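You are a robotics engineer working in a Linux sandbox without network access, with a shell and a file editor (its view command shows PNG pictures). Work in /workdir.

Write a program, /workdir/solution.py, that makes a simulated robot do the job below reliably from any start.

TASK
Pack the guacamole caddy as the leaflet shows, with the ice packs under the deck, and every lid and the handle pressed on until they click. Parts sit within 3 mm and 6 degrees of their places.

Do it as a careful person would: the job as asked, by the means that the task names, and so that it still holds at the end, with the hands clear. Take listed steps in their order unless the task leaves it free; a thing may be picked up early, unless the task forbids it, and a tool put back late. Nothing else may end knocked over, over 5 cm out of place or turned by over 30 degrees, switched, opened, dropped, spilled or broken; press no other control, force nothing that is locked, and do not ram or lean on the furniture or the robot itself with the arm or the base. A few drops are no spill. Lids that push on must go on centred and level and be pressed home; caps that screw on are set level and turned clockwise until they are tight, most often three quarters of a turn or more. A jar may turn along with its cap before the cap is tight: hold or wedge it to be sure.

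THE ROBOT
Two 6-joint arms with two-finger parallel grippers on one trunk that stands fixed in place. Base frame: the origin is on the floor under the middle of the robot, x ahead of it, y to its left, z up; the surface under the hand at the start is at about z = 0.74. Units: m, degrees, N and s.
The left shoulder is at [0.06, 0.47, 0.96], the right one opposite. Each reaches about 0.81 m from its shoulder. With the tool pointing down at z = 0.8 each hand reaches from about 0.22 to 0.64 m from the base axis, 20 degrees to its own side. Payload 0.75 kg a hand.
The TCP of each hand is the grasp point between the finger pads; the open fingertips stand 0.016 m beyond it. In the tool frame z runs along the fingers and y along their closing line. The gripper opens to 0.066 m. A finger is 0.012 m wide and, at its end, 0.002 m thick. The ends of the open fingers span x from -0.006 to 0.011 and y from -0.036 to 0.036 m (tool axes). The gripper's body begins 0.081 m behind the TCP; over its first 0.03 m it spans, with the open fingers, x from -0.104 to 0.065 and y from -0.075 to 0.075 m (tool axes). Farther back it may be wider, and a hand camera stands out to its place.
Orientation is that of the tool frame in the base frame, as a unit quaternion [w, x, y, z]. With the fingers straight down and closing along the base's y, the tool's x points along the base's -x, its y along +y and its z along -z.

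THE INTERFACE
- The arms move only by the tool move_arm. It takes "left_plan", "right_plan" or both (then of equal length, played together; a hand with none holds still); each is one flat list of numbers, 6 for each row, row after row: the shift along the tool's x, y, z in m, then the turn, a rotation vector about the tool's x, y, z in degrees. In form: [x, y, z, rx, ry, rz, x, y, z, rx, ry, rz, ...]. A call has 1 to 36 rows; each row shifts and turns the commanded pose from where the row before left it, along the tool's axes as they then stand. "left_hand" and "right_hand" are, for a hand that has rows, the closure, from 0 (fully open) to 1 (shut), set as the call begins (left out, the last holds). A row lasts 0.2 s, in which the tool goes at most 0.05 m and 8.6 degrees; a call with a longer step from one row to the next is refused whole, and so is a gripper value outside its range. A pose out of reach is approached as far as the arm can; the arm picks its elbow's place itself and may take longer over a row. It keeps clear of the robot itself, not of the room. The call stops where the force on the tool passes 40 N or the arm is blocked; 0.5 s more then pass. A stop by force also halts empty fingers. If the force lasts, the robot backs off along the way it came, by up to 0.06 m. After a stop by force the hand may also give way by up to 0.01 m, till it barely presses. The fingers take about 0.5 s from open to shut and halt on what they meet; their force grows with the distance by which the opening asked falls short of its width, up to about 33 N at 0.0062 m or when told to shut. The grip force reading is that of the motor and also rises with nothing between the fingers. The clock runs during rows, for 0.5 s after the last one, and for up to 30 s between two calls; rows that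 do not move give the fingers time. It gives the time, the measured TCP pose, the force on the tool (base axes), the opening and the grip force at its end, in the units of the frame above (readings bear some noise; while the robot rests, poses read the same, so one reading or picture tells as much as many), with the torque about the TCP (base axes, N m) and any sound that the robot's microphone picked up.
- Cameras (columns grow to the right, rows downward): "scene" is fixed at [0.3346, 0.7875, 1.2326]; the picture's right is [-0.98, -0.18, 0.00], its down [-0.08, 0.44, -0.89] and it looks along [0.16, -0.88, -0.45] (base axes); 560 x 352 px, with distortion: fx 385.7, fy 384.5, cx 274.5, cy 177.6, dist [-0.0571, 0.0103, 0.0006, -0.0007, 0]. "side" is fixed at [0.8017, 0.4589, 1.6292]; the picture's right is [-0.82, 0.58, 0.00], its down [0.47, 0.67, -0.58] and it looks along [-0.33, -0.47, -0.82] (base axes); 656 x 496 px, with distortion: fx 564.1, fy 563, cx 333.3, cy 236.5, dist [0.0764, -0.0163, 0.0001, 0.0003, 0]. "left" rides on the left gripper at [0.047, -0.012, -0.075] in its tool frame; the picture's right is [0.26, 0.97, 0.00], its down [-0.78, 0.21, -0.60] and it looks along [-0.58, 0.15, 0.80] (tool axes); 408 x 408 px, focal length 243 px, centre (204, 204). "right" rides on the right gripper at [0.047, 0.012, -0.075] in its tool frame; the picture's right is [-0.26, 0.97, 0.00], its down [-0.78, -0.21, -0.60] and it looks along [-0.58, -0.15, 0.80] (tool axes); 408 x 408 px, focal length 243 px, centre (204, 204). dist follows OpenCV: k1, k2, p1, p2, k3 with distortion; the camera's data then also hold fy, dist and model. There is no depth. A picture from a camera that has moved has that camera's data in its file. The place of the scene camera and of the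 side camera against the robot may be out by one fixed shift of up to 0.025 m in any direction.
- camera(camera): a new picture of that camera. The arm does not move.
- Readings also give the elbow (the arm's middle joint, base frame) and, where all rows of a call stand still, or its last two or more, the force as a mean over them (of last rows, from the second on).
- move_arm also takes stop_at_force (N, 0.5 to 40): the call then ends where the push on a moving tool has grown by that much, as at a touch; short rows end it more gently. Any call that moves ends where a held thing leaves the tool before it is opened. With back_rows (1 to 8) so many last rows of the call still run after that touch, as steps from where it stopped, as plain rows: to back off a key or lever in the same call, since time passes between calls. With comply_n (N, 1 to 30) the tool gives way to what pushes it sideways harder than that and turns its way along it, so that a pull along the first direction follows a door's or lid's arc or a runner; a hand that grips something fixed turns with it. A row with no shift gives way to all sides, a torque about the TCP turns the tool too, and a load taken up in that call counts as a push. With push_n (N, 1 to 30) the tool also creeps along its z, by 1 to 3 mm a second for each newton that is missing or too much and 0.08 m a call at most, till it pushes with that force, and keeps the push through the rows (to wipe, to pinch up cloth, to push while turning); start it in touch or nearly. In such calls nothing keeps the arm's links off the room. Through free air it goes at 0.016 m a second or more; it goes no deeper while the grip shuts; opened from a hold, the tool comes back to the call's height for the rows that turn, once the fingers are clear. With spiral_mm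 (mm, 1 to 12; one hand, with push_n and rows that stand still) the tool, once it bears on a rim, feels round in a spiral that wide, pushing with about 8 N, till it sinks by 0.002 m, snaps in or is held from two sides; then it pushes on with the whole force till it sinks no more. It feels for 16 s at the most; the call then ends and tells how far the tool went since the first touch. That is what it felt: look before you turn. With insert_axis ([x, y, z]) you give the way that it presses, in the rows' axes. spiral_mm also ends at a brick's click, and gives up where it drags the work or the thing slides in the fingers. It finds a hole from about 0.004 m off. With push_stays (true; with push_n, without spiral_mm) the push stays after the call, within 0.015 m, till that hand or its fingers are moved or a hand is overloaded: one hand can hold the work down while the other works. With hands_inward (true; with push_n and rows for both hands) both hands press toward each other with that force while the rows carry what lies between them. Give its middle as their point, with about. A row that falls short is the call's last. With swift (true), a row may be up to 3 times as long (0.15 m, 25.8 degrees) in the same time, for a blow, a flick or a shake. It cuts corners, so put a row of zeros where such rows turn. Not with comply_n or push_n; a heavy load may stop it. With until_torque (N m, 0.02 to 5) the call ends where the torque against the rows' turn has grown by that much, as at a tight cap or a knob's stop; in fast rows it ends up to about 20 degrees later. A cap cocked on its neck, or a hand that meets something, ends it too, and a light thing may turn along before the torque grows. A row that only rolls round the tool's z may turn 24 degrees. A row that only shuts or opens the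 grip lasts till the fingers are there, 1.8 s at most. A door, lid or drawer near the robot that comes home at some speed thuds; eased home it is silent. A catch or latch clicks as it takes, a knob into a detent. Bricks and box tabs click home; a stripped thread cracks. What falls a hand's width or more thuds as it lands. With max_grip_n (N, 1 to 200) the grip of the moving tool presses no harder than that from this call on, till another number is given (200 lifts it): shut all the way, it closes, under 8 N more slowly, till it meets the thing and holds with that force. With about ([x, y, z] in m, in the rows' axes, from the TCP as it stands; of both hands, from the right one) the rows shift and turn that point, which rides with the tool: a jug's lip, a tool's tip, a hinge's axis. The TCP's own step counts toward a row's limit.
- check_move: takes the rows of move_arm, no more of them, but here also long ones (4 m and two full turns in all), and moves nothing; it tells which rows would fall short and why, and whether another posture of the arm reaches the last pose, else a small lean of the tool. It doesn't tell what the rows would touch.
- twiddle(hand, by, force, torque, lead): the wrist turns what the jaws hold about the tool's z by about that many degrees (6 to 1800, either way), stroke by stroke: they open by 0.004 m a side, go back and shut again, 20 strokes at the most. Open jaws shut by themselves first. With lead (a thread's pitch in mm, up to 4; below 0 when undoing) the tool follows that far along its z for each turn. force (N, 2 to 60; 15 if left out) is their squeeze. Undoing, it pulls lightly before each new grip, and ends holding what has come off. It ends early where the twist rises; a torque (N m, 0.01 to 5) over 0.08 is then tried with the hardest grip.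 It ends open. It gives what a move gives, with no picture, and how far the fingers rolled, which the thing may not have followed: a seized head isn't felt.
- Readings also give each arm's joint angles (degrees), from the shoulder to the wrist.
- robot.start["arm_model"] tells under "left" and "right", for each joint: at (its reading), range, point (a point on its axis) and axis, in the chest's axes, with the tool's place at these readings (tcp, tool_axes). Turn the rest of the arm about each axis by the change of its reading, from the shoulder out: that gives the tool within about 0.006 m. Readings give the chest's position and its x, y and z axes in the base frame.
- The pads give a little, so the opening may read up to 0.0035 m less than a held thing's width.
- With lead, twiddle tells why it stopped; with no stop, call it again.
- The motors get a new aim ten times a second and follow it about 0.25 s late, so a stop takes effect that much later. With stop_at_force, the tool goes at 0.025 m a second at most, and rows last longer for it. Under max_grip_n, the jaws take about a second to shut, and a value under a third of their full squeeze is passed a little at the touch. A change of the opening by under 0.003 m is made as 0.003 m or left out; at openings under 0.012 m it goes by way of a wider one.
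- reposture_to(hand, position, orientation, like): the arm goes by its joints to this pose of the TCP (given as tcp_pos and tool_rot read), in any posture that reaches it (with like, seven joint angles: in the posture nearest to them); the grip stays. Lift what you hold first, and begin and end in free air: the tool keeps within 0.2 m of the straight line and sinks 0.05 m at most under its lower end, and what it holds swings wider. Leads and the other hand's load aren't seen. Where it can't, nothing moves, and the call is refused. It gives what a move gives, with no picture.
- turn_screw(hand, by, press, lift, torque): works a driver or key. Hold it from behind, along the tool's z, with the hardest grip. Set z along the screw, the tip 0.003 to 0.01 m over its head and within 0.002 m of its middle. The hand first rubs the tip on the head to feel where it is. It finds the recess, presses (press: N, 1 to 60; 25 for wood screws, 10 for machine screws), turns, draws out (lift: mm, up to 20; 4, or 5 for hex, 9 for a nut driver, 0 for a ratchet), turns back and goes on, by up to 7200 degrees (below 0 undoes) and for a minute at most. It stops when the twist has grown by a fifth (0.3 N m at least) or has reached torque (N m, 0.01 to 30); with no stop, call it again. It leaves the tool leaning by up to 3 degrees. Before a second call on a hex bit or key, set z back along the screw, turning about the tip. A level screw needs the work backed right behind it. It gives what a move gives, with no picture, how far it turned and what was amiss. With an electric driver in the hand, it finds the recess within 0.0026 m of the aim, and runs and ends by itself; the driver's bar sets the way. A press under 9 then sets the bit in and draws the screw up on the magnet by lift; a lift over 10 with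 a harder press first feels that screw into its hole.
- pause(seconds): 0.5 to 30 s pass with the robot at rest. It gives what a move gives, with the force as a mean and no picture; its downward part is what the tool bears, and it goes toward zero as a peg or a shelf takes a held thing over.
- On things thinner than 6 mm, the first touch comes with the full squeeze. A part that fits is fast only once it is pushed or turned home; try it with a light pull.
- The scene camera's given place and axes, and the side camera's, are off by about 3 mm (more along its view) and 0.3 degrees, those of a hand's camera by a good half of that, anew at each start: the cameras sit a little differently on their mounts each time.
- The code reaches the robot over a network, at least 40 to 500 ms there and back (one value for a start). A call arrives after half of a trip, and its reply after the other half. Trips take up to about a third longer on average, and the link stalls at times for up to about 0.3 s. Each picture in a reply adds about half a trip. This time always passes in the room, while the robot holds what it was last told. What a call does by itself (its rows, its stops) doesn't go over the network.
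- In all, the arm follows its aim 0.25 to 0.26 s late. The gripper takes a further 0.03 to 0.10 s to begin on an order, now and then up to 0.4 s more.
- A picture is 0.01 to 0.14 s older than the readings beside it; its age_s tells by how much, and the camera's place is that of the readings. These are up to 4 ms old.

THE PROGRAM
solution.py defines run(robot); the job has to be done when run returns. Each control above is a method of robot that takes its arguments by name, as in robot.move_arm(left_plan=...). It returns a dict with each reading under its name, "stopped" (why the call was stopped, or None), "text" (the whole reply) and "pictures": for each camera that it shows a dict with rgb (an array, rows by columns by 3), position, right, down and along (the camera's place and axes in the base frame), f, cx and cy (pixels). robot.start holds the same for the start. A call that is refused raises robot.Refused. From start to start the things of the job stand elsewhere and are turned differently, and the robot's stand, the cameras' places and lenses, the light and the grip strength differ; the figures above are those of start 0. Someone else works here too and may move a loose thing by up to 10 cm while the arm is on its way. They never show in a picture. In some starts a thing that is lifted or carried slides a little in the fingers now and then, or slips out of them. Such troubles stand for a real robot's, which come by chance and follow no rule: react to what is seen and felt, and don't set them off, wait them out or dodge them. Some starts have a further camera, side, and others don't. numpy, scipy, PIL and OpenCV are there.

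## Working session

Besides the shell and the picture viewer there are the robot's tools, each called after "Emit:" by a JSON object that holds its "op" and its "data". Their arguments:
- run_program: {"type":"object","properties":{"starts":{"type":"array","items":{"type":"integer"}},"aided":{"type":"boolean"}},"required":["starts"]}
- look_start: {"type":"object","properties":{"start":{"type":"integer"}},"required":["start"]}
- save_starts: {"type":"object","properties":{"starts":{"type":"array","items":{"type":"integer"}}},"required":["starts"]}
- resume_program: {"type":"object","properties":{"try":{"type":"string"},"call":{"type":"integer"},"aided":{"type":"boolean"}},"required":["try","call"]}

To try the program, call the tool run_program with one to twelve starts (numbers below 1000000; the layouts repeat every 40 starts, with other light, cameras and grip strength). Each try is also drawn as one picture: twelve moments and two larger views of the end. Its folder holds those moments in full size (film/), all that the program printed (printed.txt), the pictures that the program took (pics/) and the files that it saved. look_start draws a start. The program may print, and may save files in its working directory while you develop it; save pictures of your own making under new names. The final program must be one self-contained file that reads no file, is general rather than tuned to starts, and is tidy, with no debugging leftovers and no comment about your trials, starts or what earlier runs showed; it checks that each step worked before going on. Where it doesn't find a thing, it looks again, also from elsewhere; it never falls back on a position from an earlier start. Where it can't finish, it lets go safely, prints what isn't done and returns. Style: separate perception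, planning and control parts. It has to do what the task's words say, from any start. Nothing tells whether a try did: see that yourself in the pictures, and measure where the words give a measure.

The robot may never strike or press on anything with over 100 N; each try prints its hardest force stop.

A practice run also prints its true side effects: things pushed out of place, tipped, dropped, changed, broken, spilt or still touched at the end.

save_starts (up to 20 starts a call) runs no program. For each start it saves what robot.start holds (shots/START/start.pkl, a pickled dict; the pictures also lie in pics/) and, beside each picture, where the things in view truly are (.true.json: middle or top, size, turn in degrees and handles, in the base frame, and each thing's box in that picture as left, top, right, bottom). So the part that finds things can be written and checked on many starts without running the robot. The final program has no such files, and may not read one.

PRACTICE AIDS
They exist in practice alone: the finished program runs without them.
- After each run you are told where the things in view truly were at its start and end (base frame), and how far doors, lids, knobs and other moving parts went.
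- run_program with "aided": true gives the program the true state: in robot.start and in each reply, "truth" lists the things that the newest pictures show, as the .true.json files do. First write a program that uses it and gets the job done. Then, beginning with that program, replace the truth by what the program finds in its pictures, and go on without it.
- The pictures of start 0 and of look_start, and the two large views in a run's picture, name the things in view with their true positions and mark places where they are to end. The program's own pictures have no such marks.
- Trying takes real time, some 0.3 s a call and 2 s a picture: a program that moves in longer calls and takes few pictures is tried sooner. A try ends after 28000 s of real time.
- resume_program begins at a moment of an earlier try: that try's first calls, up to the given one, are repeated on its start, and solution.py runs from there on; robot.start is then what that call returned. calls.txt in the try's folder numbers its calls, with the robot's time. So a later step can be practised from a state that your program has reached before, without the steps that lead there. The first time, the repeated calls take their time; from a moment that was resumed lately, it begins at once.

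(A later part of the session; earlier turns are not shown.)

```bash
cd /workdir && cat src/e_planning.py && cat tools/x.py
```

```text
# ======================================================================
# Planning
# ======================================================================

# A way for the fingers to take a part (mm, degrees): the middle of the bite, the way that the hand faces, the width
# between the pads, the height of the fingertips, how far up the pads the bite lies, the opening to come with,
# how much of a makeshift it is, and how the hand may lean sideways and tip forward.
Grip = namedtuple("Grip", "at heading width floor depth opening cost leans pitches",
                  defaults=(0, (0,), (0, 5, 10, 15, 20, 25, 30, 35, 39, 42, 45, 48, 51)))
ASLANT, ACROSS = (-45, -30, -15, 0, 15, 30, 45), (-90, -65, -55, -45, 55, 65, 90)
GRIPS = {
    "base": [Grip((-78.5, y), heading, 3, floor, depth, opening, cost) for y in (-80, -40, 0) for heading in (90, -90)
             for floor, depth, opening, cost in ((42, 7, 26, 0), (53, 2, 10, 4))],
    "deck": [Grip(at, heading + flip, width, 1.5, 3, width + 16, abs(at[0]) / 15) for flip in (0, 180)
             for at, heading, width in (((0, -16), 90, 26), ((-36, -52), 0, 26), ((36, -52), 0, 26), ((-36, 32), 0, 50))],
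    "ice": [Grip((0, 0), 90, 55, 7.5, 3, 66, 0, (0, 5, -5)), Grip((0, 0), 90, 55, 10, 3, 60, 4, (0, 5, -5)),
            *[Grip((0, y), 90, 55, 2, 3, 61, 12, (0, 8, -8), ASLANT) for y in (-30, 0, 30)]],
    "tub": [Grip((0, 0), 90, 54, 33, 7, 66, 0, (0, 5, -5)),
            *[Grip((0, y), 90, 54, 34, 5, 62, 12, (0, 7, -7), ASLANT) for y in (-20, 0, 20)],
            Grip((-22, 0), 90, 50, -2.8, 4, 64, 12, (-90,), ASLANT)],
    "cover": [Grip((0, 0), 90, 13, 12, 6, 36)],
    "lid": [Grip((0, 0), 0, 16, 11.5, 6, 36)],
    "shaker": [Grip((0, 0), 0, 23, 76, 9, 42), Grip((0, 0), 0, 23, 68, 5, 36, 2, (0,), ACROSS)],
    "handle": [Grip((0, 0), 90, 22, 124, 11, 44, 0, (0, 10, -10, 20, -20)),
               Grip((0, 0), 90, 22, 120.5, 7, 32, 6, (80, 90, -80, -90), ASLANT)],
    **{colour: [Grip((0, 0), 0, 50, 33, 8, 66), Grip((0, 0), 0, 50, 32, 8, 64, 2, (0,), ACROSS)] for colour in CUP_HOLES},
}
# Shut fingers on top of a flat part, to slide it.
TOUCHES = {"ice": [Grip((0, 0), heading, 0, 18, 0, 0, 0, (0, 15, -15), (0, 15, 30)) for heading in (0, 90)]}
# How far a part may be tipped about its y axis as it is set down, if it can't be stood upright. A tub drops onto its
# foot from there, and the handle can only lie.
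TIPS = {"tub": (0, 28), "shaker": (0, 90), "handle": (90, 55), **{colour: (0, 90) for colour in CUP_HOLES}}
RISE = 70 * MM
# A place for a part: its pose on a carrier, the depth from the first possible touch, and whether it must click.
Seat = namedtuple("Seat", "kind carrier pose depth snaps")
# A way to hold a part: the tool's pose in the part's frame.
Grasp = namedtuple("Grasp", "cost arm grip hold")
# A stop on the table: the grasp that brings a part there, its pose there, and the cost of bringing it on.
Relay = namedtuple("Relay", "grasp spot onward")


def leaflet(scene):
    """The seats in the order of the leaflet's steps."""
    base, deck, tub = (scene.of_kind(kind)[0] for kind in ("base", "deck", "tub"))
    cups = [scene.of_kind(colour)[0] for colour in CUP_HOLES]

    def seat(kind, carrier, at, height, depth, yaw=0, snaps=False):
        return Seat(kind, carrier, flat(at[0] * MM, at[1] * MM, height * MM, yaw), depth * MM, snaps)

    return [*[seat("ice", base, (0, side * ICE_POCKET), 4, 5, 90) for side in SIDES],
            seat("deck", base, (0, 0), 44, 13),
            seat("tub", deck, TUB_SLOT, -19, 27, 90),
            *[seat(each.kind, deck, CUP_HOLES[each.kind], -18, 26) for each in cups],
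            seat("cover", tub, (0, 0), 44, 6, snaps=True),
            *[seat("lid", each, (0, 0), 44, 6, snaps=True) for each in cups],
            seat("shaker", deck, SHAKER_HOLE, -40, 48),
            seat("handle", base, (0, 0), 28, 29, snaps=True)]


def place_of(seat):
    return seat.carrier.world() @ seat.pose if seat.carrier else seat.pose


def lattice(low, high, spacing):
    """Points on the faces of a box (mm)."""
    points = np.array(list(product(*[np.linspace(a, b, int((b - a) / spacing) + 2) for a, b in zip(low, high)])))
    return points[((points == low) | (points == high)).any(1)] * MM


def finger_points():
    rings = [FINGER[:4] + (FINGER[4:] - FINGER[:4]) * share for share in np.linspace(0, 1, 17)]
    return np.concatenate([*rings, *[(ring + ring[[2, 3, 0, 1]]) / 2 for ring in rings], CARRIAGE])


FINGER_POINTS = finger_points()
BODY_POINTS = np.concatenate([
    lattice((-35, -76, -100), (20, 76, -75), 18), lattice((40, -26, -100), (65, 26, -71), 14),
    lattice((-104, -40, -111), (-45, 40, -90), 22), lattice((-120, -40, -145), (-45, 40, -111), 22),
    lattice((-45, -40, -220), (45, 40, -100), 35)])
BODY_MARGIN = 6 * MM


def holding(grip, pitch, lean):
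    rot = pointing(0, grip.heading, pitch, lean)[:3, :3]
    tips = np.concatenate([jaw(FINGER[:4], grip.width * MM, side) for side in SIDES]) @ rot.T
    bite = rot @ (2.8, 0, 16 - grip.depth) * MM
    return frame(np.r_[np.multiply(grip.at, MM) - bite[:2], grip.floor * MM - tips[:, 2].min()], rot)


def way_out(hand):
    """The direction in which a hand leaves a part: upward, as far as its fingers allow."""
    return unit(Z - hand[2, 1] * hand[:3, 1] - abs(hand[2, 1]) * hand[:3, 2])


def backed(hand, length):
    return frame(hand[:3, 3] + length * way_out(hand), hand[:3, :3])


def brink(part, hand):
    """How far a hand has to back off a part till its fingertips are clear of it."""
    tips = carry(hand, np.concatenate([jaw(FINGER[:4], WIDEST / 2, side) for side in SIDES]))
    return (part.hull() @ way_out(hand)).max() - (tips @ way_out(hand)).min()


def likenesses(part):
    """The turns that leave a part as it is."""
    return [flat(0, 0, 0, yaw) for yaw in range(0, 360, part.period or 15)]


class Planner:
    """Chooses grasps, resting places, viewpoints and routes from what the scene holds."""

    def __init__(self, scene):
        self.scene = scene

    @staticmethod
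    def room(points, bodies):
        return rooms(points, bodies).min()

    def fixtures(self):
        board = self.scene.ground.board
        return [(SHAPES["ground"], board), (SHAPES["wall"], board), (SHAPES["stand"], np.eye(4))]

    def hand_room(self, pose, opening, bodies):
        """The least gap between a hand and these bodies; the fingers may come as near to the table as they like."""
        fingers = carry(pose, np.concatenate([jaw(FINGER_POINTS, opening, side) for side in SIDES]))
        if self.room(fingers, self.fixtures()) < -MM:
            return -MM
        return min(self.room(fingers, bodies), self.room(carry(pose, BODY_POINTS), [*bodies, *self.fixtures()]) - BODY_MARGIN)

    @staticmethod
    def strain(arm, pose, rise):
        """What it costs an arm to work at a pose and that far above it; infinite out of reach."""
        q = arm.joints(pose)
        slack = arm.linkage.slack(q)
        if slack > 0:
            slack = min(slack, arm.linkage.slack(arm.joints(raised(pose, rise))))
        return np.inf if slack <= 0 else abs(q[5]) / 120 + 10 / (slack + 2)

    def bite_room(self, pose, width, opening, bodies):
        """The least gap between these bodies and the fingertips, as they close from an opening to a width."""
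        tips = [jaw(FINGER[:4], each, side) for each in np.arange(width, opening + MM, 3 * MM) for side in SIDES]
        return self.room(carry(pose, np.concatenate(tips)), bodies)

    def best_turn(self, arm, part, pose, hold, widths, bodies, limit=np.inf, margin=0):
        """The cost of the easiest of a part's likenesses for a hand with this hold, and that likeness."""
        best = np.inf, None
        turns = [(self.strain(arm, pose @ like @ hold, RISE), like) for like in likenesses(part)]
        for cost, like in sorted(turns, key=lambda each: each[0]):
            if cost >= min(best[0], limit):
                break
            room = self.hand_room(pose @ like @ hold, widths[1] * MM, bodies) / MM
            cost += 10 / (max(room, 0) + 2) + 3 * sum(np.allclose(like @ hold, each) for each in part.fumbles)
            if (room > margin and cost < min(best[0], limit)
                    and self.bite_room(pose @ like @ hold, *np.multiply(widths, MM), bodies) > 0):
                best = cost, like
        return best

    @staticmethod
    def styles(part, grips=GRIPS):
        """The ways to hold a part, each with its cost."""
        return [(grip.cost + abs(pitch) / 12 + abs(lean) / 15, grip, holding(grip, pitch, lean))
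                for grip in grips.get(part.kind, []) for pitch in grip.pitches for lean in grip.leans]

    def grasps(self, part, arms, grips=GRIPS):
        """All the ways in which these arms can take a part, the easiest first. After a fumble they need more room."""
        bodies, found, margin = self.scene.bodies(part), [], 1.5 * len(part.fumbles)
        for arm, (cost, grip, hold) in product(arms, self.styles(part, grips)):
            extra, like = self.best_turn(arm, part, part.world(), hold, (grip.width, grip.opening), bodies, margin=margin)
            if like is not None:
                found.append(Grasp(cost + extra, arm, grip, like @ hold))
        return sorted(found, key=lambda grasp: grasp.cost)

    def setting(self, grasp, part, goal, limit=np.inf):
        """The cost of setting a part down at a goal, and the likeness of the goal to aim for."""
        widths = grasp.grip.width, grasp.grip.width + 2
        return self.best_turn(grasp.arm, part, goal, grasp.hold, widths, self.scene.bodies(part), limit)

    def transfer(self, part, grasps, goal, limit=np.inf):
        """The best of these grasps for bringing a part to a goal, or None."""
        best = None
        for grasp in grasps:
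            if grasp.cost < limit:
                cost = grasp.cost + self.setting(grasp, part, goal, limit - grasp.cost)[0]
                if cost < limit:
                    best, limit = grasp._replace(cost=cost), cost
        return best

    def spots(self, part, tip, reserved):
        """Free places on the bare table for a part that is tipped that far, each with the room around it."""
        ground, attitude = self.scene.ground, frame(rot=turn(Y, tip))
        clearance = ground.clearance(self.scene.bodies(part) + reserved)
        attitude = raised(attitude, -carry(attitude, part.shape.points)[:, 2].min())
        hull = carry(attitude, part.shape.hull)
        step = 0.01 if part.size > 0.1 else 0.03
        places = np.array(list(product(np.arange(0.24, 0.44, step), np.arange(-0.52, 0.3, 0.03), [TABLE])))
        for yaw in range(0, 360, 30) if tip else range(0, part.period or 1, 15):
            gaps = sample(clearance, ground.cells(places[:, None] + hull @ turn(Z, yaw).T)).min(1)
            for place, room in zip(places[gaps > 14 * MM], gaps[gaps > 14 * MM]):
                yield flat(*place, yaw) @ attitude, min(room, 50 * MM)

    def relay(self, part, grasps, arm, goal, bodies, tip, reserved):
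        """How to put a part down so that an arm can bring it on to a goal among bodies; None if it can't be."""
        onward = [Grasp(cost + self.best_turn(arm, part, goal, hold, [grip.width] * 2, bodies)[0], arm, grip, hold)
                  for cost, grip, hold in self.styles(part) if tip < 45 or abs(hold[2, 2]) < 0.8]
        onward = sorted(onward, key=lambda grasp: grasp.cost)[:8]
        fall = frame(rot=turn(Y, 90 * round(tip / 90) - tip))
        # The middle of the table is kept for what has to pass from one hand to the other.
        passing = all(grasp.arm is not arm for grasp in grasps)
        options = [(40 * max(spot[1, 3] + 0.3, 0) * (not passing) + 30 * max(0.33 - spot[0, 3], 0) + 0.06 / room
                    + 2 * distance(spot, part.world()), spot) for spot, room in self.spots(part, tip, reserved)]
        best = np.inf, None
        for cost, spot in sorted(options, key=lambda option: option[0]):
            if not grasps or not cost + grasps[0].cost + onward[0].cost + 2 < best[0]:
                break
            first = self.transfer(part, grasps[:12], spot, best[0] - cost - onward[0].cost)
            second = first and self.transfer(part, onward, raised(spot @ fall, 15 * MM * (tip % 90 > 0)),
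                                             best[0] - cost - first.cost)
            if second:
                best = cost + first.cost + second.cost, Relay(first, spot, second.cost)
        return best[1]

    @staticmethod
    def sweep(start, end, count=7):
        step = gap(end, start)
        return [nudged(start, step * share) for share in np.linspace(0, 1, count)]

    def in_the_way(self, base, poses):
        return [part for part in self.scene.parts if part.found and part is not base and part.parent is not base
                and self.room(part.hull(), [(base.shape, pose) for pose in poses]) < 14 * MM]

    def stretch(self, arm, pose):
        """How far the arm has to reach out to the farthest seat of a base at this pose."""
        seats = carry(pose, np.array([(*at, 0) for at in (*CUP_HOLES.values(), TUB_SLOT, (0, -ICE_POCKET))]) * MM)
        return np.linalg.norm((seats - arm.linkage.shoulder)[:, :2], axis=1).max()

    def firm(self, pose):
        """Whether the base would stand firm on the board at this pose."""
        return self.scene.ground.beyond(carry(pose, [(0, SOCKET * MM, 0), (-70 * MM, 0, 0)])).max() < -12 * MM

    def berth(self, arm, base):
        """Where to draw the base so that an arm reaches all its seats with little to clear, and what is in the way."""
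        start, (x, y), options = base.world(), self.scene.ground.board[:2, 3], []
        for dx, dy, yaw in product(np.arange(-0.15, 0.04, 0.01), np.arange(-0.08, 0.041, 0.01), range(0, 31, 10)):
            pose = flat(x + dx, y + dy, BOARD, yaw)
            if self.firm(pose):
                options.append((100 * max(self.stretch(arm, pose) - 0.58, 0) + 5 * distance(pose, start) - yaw / 30, pose))
        best = np.inf, start, []
        for cost, pose in sorted(options, key=lambda option: option[0]):
            if cost > best[0]:
                break
            blocking = self.in_the_way(base, self.sweep(start, pose)[1:])
            cost += sum(50 if part.kind == "deck" else 2.5 for part in blocking)
            if cost < best[0]:
                best = cost, pose, blocking
        return best[1:]

    def sidesteps(self, base, part):
        """Places near by that the base can be drawn to without touching anything, those away from a part first."""
        start = base.world()
        steps = [turn(Z, bearing) @ X * length for length, bearing in product((0.03, 0.05), range(0, 360, 30))]
        for step in sorted(steps, key=lambda step: step @ unit(part.centre() - base.centre())):
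            pose = frame(step) @ start
            if self.firm(pose) and not self.in_the_way(base, [pose]):
                yield pose

    def slides(self, part):
        """Places near by where a flat part would lie with more room round it than now, the roomiest first."""
        shape, bodies = part.shape, self.scene.bodies(part) + self.fixtures()
        lowest = carry(part.world(), shape.points)[:, 2].min()
        start, top = flat(*part.centre()[:2], lowest, yaw_of(part.world())), shape.hull[shape.hull[:, 2] > 0.7 * shape.high[2]]
        poses = [frame(turn(Z, bearing) @ X * length) @ start for length in (0.015, 0.03) for bearing in range(0, 360, 30)]
        gaps = np.array([np.minimum(rooms(carry(pose, top), bodies), 25 * MM) for pose in [start, *poses]])
        return [poses[index] for index in np.argsort(-gaps[1:].mean(1))[:8] if gaps[1 + index].min() > max(gaps[0].min(), 0)]

    def tucked(self, arm, pose):
        """The pose, drawn toward the shoulder as far as it takes to reach it."""
        inward = unit((arm.linkage.shoulder - pose[:3, 3]) * [1, 1, 0])
        for _ in range(20):
            if arm.joints(pose)[2] > arm.linkage.low[2]:
                break
            pose = nudged(pose, np.r_[5 * MM * inward, 0, 0, 0])
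        return pose

    def route(self, arm, goal):
        """Poses from the hand to a goal: as low as clears everything with its load, and higher while a part is lost."""
        start = arm.world()
        held = [part for part in self.scene.parts if part.parent is arm]
        bodies = self.scene.around(arm, *held) + self.fixtures()

        def room(pose):
            return min([self.hand_room(pose, arm.width, bodies)]
                       + [self.room(carry(pose @ part.local, part.shape.hull), bodies) for part in held])

        needed = min(15 * MM, room(start) - 2 * MM, room(goal) - 2 * MM)
        floor = 0 if all(part.found for part in self.scene.parts) else BOARD + 0.15
        poses = arm.path(start, goal, 0.03)
        if all(room(pose) > needed and pose[2, 3] > floor for pose in poses):
            return poses
        for level in max(start[2, 3], goal[2, 3], floor) + np.arange(0, 0.25, 0.02):
            over = [self.tucked(arm, raised(pose, level - pose[2, 3])) for pose in (start, goal)]
            poses = arm.path(*over, 0.03)
            if all(room(pose) > 15 * MM for pose in poses):
                break
        return arm.path(start, over[0], 0.02) + over[:1] + poses + over[1:] + arm.path(over[1], goal, 0.02)

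    def fresh_viewpoint(self, arm, target, ranges, views):
        """A pose that shows a point from another side than these views do; None if there is none."""
        sides = np.reshape([unit(view.pose[:3, 3] - target) for view in views], (-1, 3))
        return next((pose for pose in self.viewpoints(arm, target, ranges)
                     if (sides @ unit((pose @ arm.lens)[:3, 3] - target) < np.cos(np.radians(20))).all()), None)

    def viewpoints(self, arm, target, ranges):
        """Poses that show a point in the free half of the picture, the handiest first."""
        bearing = np.degrees(np.arctan2(*(target - arm.linkage.shoulder)[1::-1]))
        options = sorted(product(ranges, range(-5, 56, 15), range(-60, 61, 20)),
                         key=lambda option: 20 * option[0] + abs(option[1] - 25) / 30 + abs(option[2]) / 20)
        bodies, (*_, other) = self.scene.bodies(), self.scene.around(arm)
        for reach, pitch, swing in options:
            pose = pointing(target, bearing + swing, pitch) @ frame((0.02, 0, -reach))
            if (arm.linkage.slack(arm.joints(pose)) > 2 and self.hand_room(pose, WIDEST, bodies) > 25 * MM
                    and self.hand_room(pose, WIDEST, [other]) > 50 * MM):
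                yield pose

    def lookout(self, arm, part, carrier):
        """The viewpoint that would tell most of how a part in the other hand stands to its carrier; None if none helps."""
        scene, view = self.scene, copy(self.scene.views[arm])
        view.opening = WIDEST
        view.refresh()
        known, base = scene.between(part, carrier), scene.base
        shift = transport((part.world() - base.world())[:3, 3])
        sights = [(each.shape, each.world(), scene.around(arm, each)) for each in (part, base)]
        vague = [np.diag(spread(size, size, size / 3, size / 3) ** -2) for size in (30, 1.5)]
        poses = [pose for end in np.unique(np.r_[part.ends(), [0 * Z]], axis=0)
                 for pose in self.viewpoints(arm, carry(part.world(), end), (0.12, 0.17, 0.24))]
        best = 0.85 * part.doubt(known), None
        for pose in [arm.world()] + poses:
            view.pose = pose @ arm.lens
            of_part, of_base = (np.linalg.inv(view.promise(*sight) + info) for sight, info in zip(sights, vague))
            left = known - known @ np.linalg.solve(known + of_part + shift @ of_base @ shift.T, known)
            cost = part.doubt(left) * (1 + min(distance(pose, arm.world()), 0.15))
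            if cost < best[0]:
                best = cost, pose
        return best[1]

    def nearer(self, point):
        return min(self.scene.arms, key=lambda arm: np.linalg.norm(point - arm.linkage.shoulder))

    def round(self, near):
        """A point, and then points all over the work area, the nearest first."""
        points = carry(self.scene.ground.board, list(product((-0.27, -0.1, 0.06), np.linspace(-0.44, 0.44, 6), [0.02])))
        return [np.r_[near[:2], BOARD + 0.02], *sorted(points, key=lambda point: np.linalg.norm(point - near))]
from t_plan import *
print({k:len(v.hull) for k,v in SHAPES.items()})
P=build(33); sc=P.scene; arm=P.right; pl=P.planner; base=sc.base; base.local=flat(.52,-.08,BOARD,20)
for p in sc.parts:
    if p.kind in('tub','cover'): p.found=True; p.local=flat(.3,-.45+.1*(p.kind=='tub'),TABLE)
ice=sc.of_kind('ice')[0]; seat=P.seats[0]; rng=np.random.default_rng(0); low=n=0
P.left.q=P.left.joints(PARKING['left']); t0=time.time()
for _ in range(300):
    ice.parent=None; ice.local=flat(rng.uniform(.28,.36),rng.uniform(-.1,.02),TABLE,rng.uniform(90,150))
    seat=P.seats[rng.integers(2)]
    g=pl.transfer(ice,pl.grasps(ice,[arm])[:3],place_of(seat))
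    if g is None: continue
    like=pl.setting(g,ice,place_of(seat))[1]
    arm.q=arm.joints(raised(ice.world()@g.hold,.045)); arm.width=.054; ice.parent=arm; ice.local=inverse(g.hold)
    goal=raised(place_of(seat)@like,.035)@g.hold; poses=pl.route(arm,goal); n+=1
    if max(p[2,3] for p in poses)<goal[2,3]+.012:
        low+=1
        if low<3: print('low route; rooms',[round(1000*min(pl.hand_room(p,.054,sc.bodies(ice)),pl.room(carry(p@ice.local,ice.shape.hull),sc.bodies(ice))),1) for p in [arm.world()]+poses])
print(low,n,time.time()-t0)
```

```bash
cd /workdir && cat src/f_arm.py && grep -n "route(" src/*.py && grep -n "def rooms" -A22 src/*.py
```

```text
# ======================================================================
# Control: one arm
# ======================================================================


class Linkage:
    """Kinematics of an arm. Angles are in degrees: waist, shoulder, elbow, forearm, pitch, roll."""

    USED = [0, 1, 3, 4, 5, 6]

    def __init__(self, model, chest):
        point = np.array(model["point"])
        upper, fore = point[3] - point[1], point[5] - point[3]
        self.shoulder = np.array(chest) + point[1]
        self.upper, self.fore = np.linalg.norm(upper), np.linalg.norm(fore)
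        self.hand = np.linalg.norm(model["tcp"] - point[5])
        self.bend = np.degrees(np.arctan2(upper[:2] @ unit(fore[:2]), upper[2])) - model["at"][1]
        self.links = (0 * Z, self.upper * turn(Y, self.bend)[:, 2], 0 * Z, self.fore * Z, 0 * Z, self.hand * Z)
        self.low, self.high = (np.array(model["range"])[self.USED] + [8, -8]).T
        self.low[[2, 4]] = self.bend + 20, 15
        pose = frame(np.array(chest) + model["tcp"], np.array(model["tool_axes"]).T)
        axes = self.forward(self.solve(pose))[1][3:].T
        self.signs = np.sign((axes * np.array(model["axis"])[self.USED]).sum(1))

    def forward(self, q):
        """The tool's pose, and how it moves for each radian of each joint."""
        rot, place, axes, points = np.eye(3), self.shoulder, [], []
        for axis, angle, link in zip((Z, Y, Y, Z, Y, Z), q, self.links):
            axes.append(rot @ axis)
            points.append(place)
            rot = rot @ turn(axis, angle)
            place = place + rot @ link
        return frame(place, rot), np.hstack([np.cross(axes, place - np.array(points)), axes]).T

    def solve(self, pose):
        """The elbow-up angles for a pose; one that is too far gets a straight arm."""
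        x, y, z = pose[:3, 3] - self.hand * pose[:3, 2] - self.shoulder
        span = np.clip(np.sqrt(x * x + y * y + z * z), 0.05, self.upper + self.fore - MM)
        bearing, slope = np.degrees([np.arctan2(y, x), np.arctan2(np.hypot(x, y), z)])
        up, down = (np.degrees(np.arccos((a * a + span * span - b * b) / (2 * a * span)))
                    for a, b in ((self.upper, self.fore), (self.fore, self.upper)))
        wrist = (turn(Z, bearing) @ turn(Y, slope + down)).T @ pose[:3, :3]
        hand = np.arctan2(wrist[1, 2], wrist[0, 2]), np.arccos(np.clip(wrist[2, 2], -1, 1)), \
            np.arctan2(wrist[2, 1], -wrist[2, 0])
        return np.array([bearing, slope - up - self.bend, up + down + self.bend, *np.degrees(hand)])

    def slack(self, q):
        """How many degrees the angles stay off the ends of their useful range."""
        return np.minimum(q - self.low, self.high - q).min(-1)


class Friction:
    """Learns by how many degrees each joint's aim has to lead it before it moves.

    The unknowns are the error of the pose believed to be commanded (6), each joint's bias (6) and half its
    dead band (6), how the shoulder's bias and band grow as it leans out (2), and the weight carried (1)."""

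    STIFFNESS = np.array([135, 240, 320, 30, 120, 8.0])
    SCATTER = np.array([0.07, 0.13, 0.18, 0.11, 0.15, 0.14])
    PIVOT = np.array([0.35, 0, 1.0])

    def __init__(self, linkage):
        self.linkage = linkage
        self.state = np.r_[np.zeros(6), 0, -0.6, 0, 0.1, -0.3, 0, 0.12, 0.8, 0.35, 0.08, 0.13, 0.08, -0.7, 0.5, 0]
        self.cov = np.diag(np.r_[spread(3, 4, 0.6, 0.3), 0.1, 0.4, 0.3, 0.25, 0.3, 0.1,
                                 0.04, 0.3, 0.1, 0.04, 0.05, 0.04, 0.3, 0.3, 0] ** 2)

    def terms(self, q, way):
        pose, motion = self.linkage.forward(q)
        lean = np.eye(6)[1] * q[1] / 50
        return np.c_[np.degrees(np.linalg.solve(motion, transport(pose[:3, 3] - self.PIVOT))), np.eye(6),
                     np.diag(way), lean, lean * way, np.degrees(motion[2] / self.STIFFNESS)]

    def lead(self, q, way, push=0):
        """The lead for joints that move this way, with a push downward of so many newtons on top."""
        terms = self.terms(q, way)
        return terms @ self.state - push * terms[:, -1]

    def doubt(self, entries, deviations):
        self.cov[entries, entries] += np.square(deviations)

    def weigh(self, newtons):
        """Starts anew on the weight carried, from a guess."""
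        self.state[-1], self.cov[-1], self.cov[:, -1] = newtons, 0, 0
        self.doubt(-1, 0.6 * newtons)

    def learn(self, q, way, shortfall, aim):
        """Takes in by how much the joints that moved fell short, and gives the commanded pose, corrected."""
        rows = self.terms(q, way)[way != 0]
        expected = rows @ self.cov @ rows.T + np.diag(self.SCATTER[way != 0] ** 2)
        limit = 2.5 * np.sqrt(np.diag(expected))
        gain = self.cov @ rows.T @ np.linalg.inv(expected)
        self.state += gain @ np.clip(shortfall[way != 0], -limit, limit)
        self.cov -= gain @ rows @ self.cov
        aim = nudged(aim, -transport(aim[:3, 3] - self.PIVOT) @ self.state[:6])
        self.state[:6] = 0
        return aim


class Arm:
    """Moves one hand to true poses, making up for the errors of its readings and for friction.

    error holds what the pictures tell: joint offsets (6), a twist of the hand (6), a shift of the
    arm's foot (3) and a small twist that is only valid near the present posture (6)."""

    SPREAD = np.r_[np.radians([1.5, 1.5, 1.5, 2, 2, 2.5]), [1.5 * MM] * 3, np.radians([0.4] * 3), [2 * MM] * 3,
                   [0.6 * MM] * 3, np.radians([0.15] * 3)]

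    def __init__(self, robot, side):
        self.robot, self.side = robot, side
        self.linkage = Linkage(robot.start["arm_model"][side], robot.start["chest position"])
        self.friction = Friction(self.linkage)
        self.error = np.zeros(len(self.SPREAD))
        self.clicked, self.stopped, self.peer = False, None, None
        self.read(robot.start)
        hand = self.linkage.forward(self.q)[0]
        self.aim = pointing(hand[:3, 3] + 7 * MM * Z, yaw_of(hand @ frame(rot=turn(Y, 180))))
        self.mount = inverse(hand) @ camera_pose(robot.start["pictures"][side])
        self.lens, self.cast = self.mount, None

    def read(self, reply):
        self.angles = list(reply[self.side + "_joint angles"])
        q = np.array(self.angles)[Linkage.USED] * self.linkage.signs
        pose, motion = self.linkage.forward(q)
        shift = np.radians(motion[:3])
        miss = reply[self.side + "_tcp_pos"] - pose[:3, 3]
        self.q = q + shift.T @ np.linalg.solve(shift @ shift.T + 1e-5 * np.eye(3), miss)
        self.width = reply[self.side + "_gripper_width"]
        self.force = np.array(reply[self.side + "_ft_force"])

    def move(self, rows, **options):
        reply = self.robot.move_arm(**{self.side + "_plan": np.ravel(rows).tolist()}, **options)
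        self.read(reply)
        self.peer.read(reply)
        self.stopped = reply["stopped"]
        self.clicked |= any(sound in str(reply.get("heard")) for sound in ("snap", "click"))
        if self.stopped or "out of reach" in reply["text"]:
            self.anchor()
            return False
        return True

    def anchor(self):
        """Commands the pose that the hand is in, after the robot has chosen an aim of its own."""
        self.aim = self.linkage.forward(self.q + self.friction.lead(self.q, np.zeros(6)))[0]
        self.friction.doubt(np.arange(6), spread(3, 4, 0.6, 0.4))
        quaternion = np.roll(Rotation.from_matrix(self.aim[:3, :3]).as_quat(), 1)
        with suppress(self.robot.Refused):
            self.read(self.robot.reposture_to(hand=self.side, position=self.aim[:3, 3].tolist(),
                                              orientation=quaternion.tolist(), like=self.angles))

    def picture(self):
        picture = self.robot.camera(camera=self.side)["pictures"][self.side]
        self.q = self.linkage.solve(camera_pose(picture) @ inverse(self.mount))
        if self.cast is None:
            self.cast = colour_cast(picture)
        return picture

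    def locate(self, q):
        """The true pose at these readings, and how it moves with each entry of error."""
        pose, motion = self.linkage.forward(q + np.degrees(self.error[:6]))
        pose = nudged(pose @ nudged(np.eye(4), self.error[6:12]), self.drift())
        return pose, np.hstack([motion, np.kron(np.eye(2), pose[:3, :3]), np.eye(6)[:, :3], np.eye(6)])

    def drift(self):
        return self.error[15:] + np.r_[self.error[12:15], 0, 0, 0]

    def world(self):
        return self.locate(self.q)[0]

    def joints(self, pose):
        pose = nudged(pose, -self.drift()) @ inverse(nudged(np.eye(4), self.error[6:12]))
        return self.linkage.solve(pose) - np.degrees(self.error[:6])

    def path(self, start, end, step):
        """Poses from start to end, about step apart: straight, or joint by joint if the wrist would near a limit."""
        first, last = self.joints(start), self.joints(end)
        swing = (last - first)[0] - (last - first)[5]
        rest = rotvec(start[:3, :3].T @ turn(Z, -swing) @ end[:3, :3])
        wrists = [pose[:3, 3] - self.linkage.hand * pose[:3, 2] for pose in (start, end)]
        length = max(np.linalg.norm(end[:3, 3] - start[:3, 3]), 0.3 * np.linalg.norm(gap(end, start)[3:]),
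                     0.3 * np.radians(abs(swing)) * (abs(swing) > 90))
        poses = []
        for t in np.linspace(0, 1, int(length / step) + 2)[1:]:
            rot = turn(Z, swing * t) @ start[:3, :3] @ spin(rest * t)
            poses.append(frame(wrists[0] + (wrists[1] - wrists[0]) * t + self.linkage.hand * rot[:, 2], rot))
        least = min(-2, *self.linkage.slack(np.array([first, last])) - 1)
        if self.linkage.slack(np.array([self.joints(pose) for pose in poses])).min() > least:
            return poses
        count = max(len(poses), int(np.abs(last - first).max() / 6))
        return [self.locate(q)[0] for q in np.linspace(first, last, count + 1)[1:-1]] + [end]

    def send(self, aims):
        """Plays a list of joint aims as rows of move_arm; False if they weren't all reached."""
        rows, aim = [], self.aim
        for q in aims:
            step = gap(self.linkage.forward(q)[0], aim)
            count = int(max(np.linalg.norm(step[:3]) / 0.049, np.degrees(np.linalg.norm(step[3:])) / 8.4)) + 1
            for _ in range(count):
                rows.append(np.r_[step[:3] @ aim[:3, :3], np.degrees(step[3:] @ aim[:3, :3])] / count)
                aim = nudged(aim, step / count)
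        self.aim = aim
        return all(self.move(chunk) for chunk in np.array_split(rows, (len(rows) + 35) // 36))

    def drive(self, track, touching=False, push=0):
        """Takes the joints along a track, each aim leading by its friction, and then lets them rest."""
        way, held, ways = np.zeros(6), self.q, []
        for q in track:
            moving = np.abs(q - held) > 0.03
            way, held = np.where(moving, np.sign(q - held), way), np.where(moving, q, held)
            ways.append(way)
        aims = [q + self.friction.lead(q, w, push) for q, w in zip([self.q, *track], [ways[0], *ways])]
        rest = track[-1] + self.friction.lead(track[-1], way * [0.6, 0.5, 0.5, 1, 1, 1])
        self.friction.doubt(np.arange(6, 12), 0.03 + min(0.002 * np.abs(track[-1] - self.q).max(), 0.1))
        if self.send(aims + [aims[-1], rest]):
            short = self.linkage.forward(self.q)[0][2, 3] - self.linkage.forward(track[-1])[0][2, 3]
            if not (push or touching and short > 1.2 * MM):
                self.aim = self.friction.learn(track[-1], way, track[-1] - self.q, self.aim)

    def follow(self, poses, touching=False, push=0):
        """Goes through the poses, easing into the last."""
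        track = [self.joints(pose) for pose in poses]
        last = track[-1] - ([self.q] + track)[-2]
        if np.abs(last).max() > 1.5:
            track[-1:] = [track[-1] - last * share for share in (0.4, 0.1, 0)]
        self.drive(track, touching, push)

    def glide(self, goal, step=0.02):
        self.follow(self.path(self.world(), goal, step))

    def trim(self, goal, focus, size, touching=False, push=0):
        """A short move that brings something of this size, at a point in the tool's frame, to where it is at the goal.

        As each joint that moves adds an error of its own, only those are used that do more good than harm."""
        pose, motion = self.locate(self.q)
        weigh = transport(pose[:3, :3] @ focus) * np.array([1, 1, 0.5, size, size, size])[:, None]
        effect, wanted = weigh @ np.radians(motion[:, :6]), weigh @ gap(goal, pose)
        noise, options = np.square(0.6 * Friction.SCATTER * effect).sum(0), []
        for used in product((0, 1), repeat=6):
            change = np.linalg.lstsq(effect * used, wanted, rcond=None)[0]
            options.append((np.square(effect @ change - wanted).sum() + noise @ used, change))
        change = min(options, key=lambda option: option[0])[1]
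        count = int(distance(goal, pose) / (6 * MM)) + 1
        self.drive([self.q + change * (k + 1) / count for k in range(count)], touching, push)

    def press(self, newtons, point):
        """Pushes straight down through a point of the base frame for a moment, then lets off."""
        pose, motion = self.locate(self.q)
        torque = -(transport(point - pose[:3, 3]) @ motion[:, :6])[2]
        way = np.clip(torque / 0.03, -1, 1)
        aims = [self.q + self.friction.lead(self.q, way) + np.degrees(torque * newtons * share / Friction.STIFFNESS)
                for share in (0, 0.25, 0.5, 0.75, 1, 1, 1, 0.5)]
        self.send(aims + [self.q + self.friction.lead(self.q, way / 2)])

    def grope(self):
        """Bears straight down on what is held, and feels round for the hole that it is meant for."""
        if self.move(np.zeros((2, 6)), push_n=6, spiral_mm=6, insert_axis=(-self.world()[2, :3]).tolist()):
            self.anchor()
        self.stopped = None

    def jaws(self, opening, squeeze=200):
        closure = float(np.clip(1 - opening / WIDEST, 0, 1))
        self.move(np.zeros(6), max_grip_n=squeeze, **{self.side + "_hand": closure})
src/e_planning.py:287:    def route(self, arm, goal):
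src/g_hands.py:63:        arm.follow(self.planner.route(arm, goal))
src/a_geometry.py:113:def rooms(points, bodies):
src/a_geometry.py-114-    """How far each point lies off the nearest of some bodies, each a shape with its pose."""
src/a_geometry.py-115-    return np.min([np.ones(points.shape[:-1])] + [shape.room(carry(inverse(pose), points)) for shape, pose in bodies], 0)
src/a_geometry.py-116-
src/a_geometry.py-117-
src/a_geometry.py-118-class Loft:
src/a_geometry.py-119-    """A body of rounded rectangles stacked along z; a ring is (z, half x, half y, corner radius) in mm.
src/a_geometry.py-120-
src/a_geometry.py-121-    A hollow loft is cut out of the solid ones. Rings named in creases show as a line from both sides,
src/a_geometry.py-122-    those named in unseen are never used as edges."""
src/a_geometry.py-123-
src/a_geometry.py-124-    def __init__(self, rings, colour, at=(0, 0, 0), rot=None, hollow=False, creases=(), unseen=(), plain=False):
src/a_geometry.py-125-        self.rings = np.array([r if len(r) == 4 else (r[0], r[1], r[1], r[1]) for r in rings], float) * MM
src/a_geometry.py-126-        self.pose = frame(np.array(at) * MM, rot)
src/a_geometry.py-127-        self.colour, self.hollow, self.plain = colour, hollow, plain
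src/a_geometry.py-128-        z, a, b, r = (self.rings[:, i, None] for i in range(4))
src/a_geometry.py-129-        steps = 12 if r.max() > 12 * MM else 5
src/a_geometry.py-130-        angle = np.concatenate([np.linspace(0, 90, steps + 1) + 90 * k for k in range(4)])
src/a_geometry.py-131-        sign_x = np.repeat([1, -1, -1, 1], steps + 1)
src/a_geometry.py-132-        sign_y = np.repeat([1, 1, -1, -1], steps + 1)
src/a_geometry.py-133-        cos, sin = np.cos(np.radians(angle)), np.sin(np.radians(angle))
src/a_geometry.py-134-        grid = np.stack([sign_x * (a - r) + r * cos, sign_y * (b - r) + r * sin, z + 0 * cos], -1)
src/a_geometry.py-135-        middle = np.radians((angle + np.r_[angle[1:], 360]) / 2)
```

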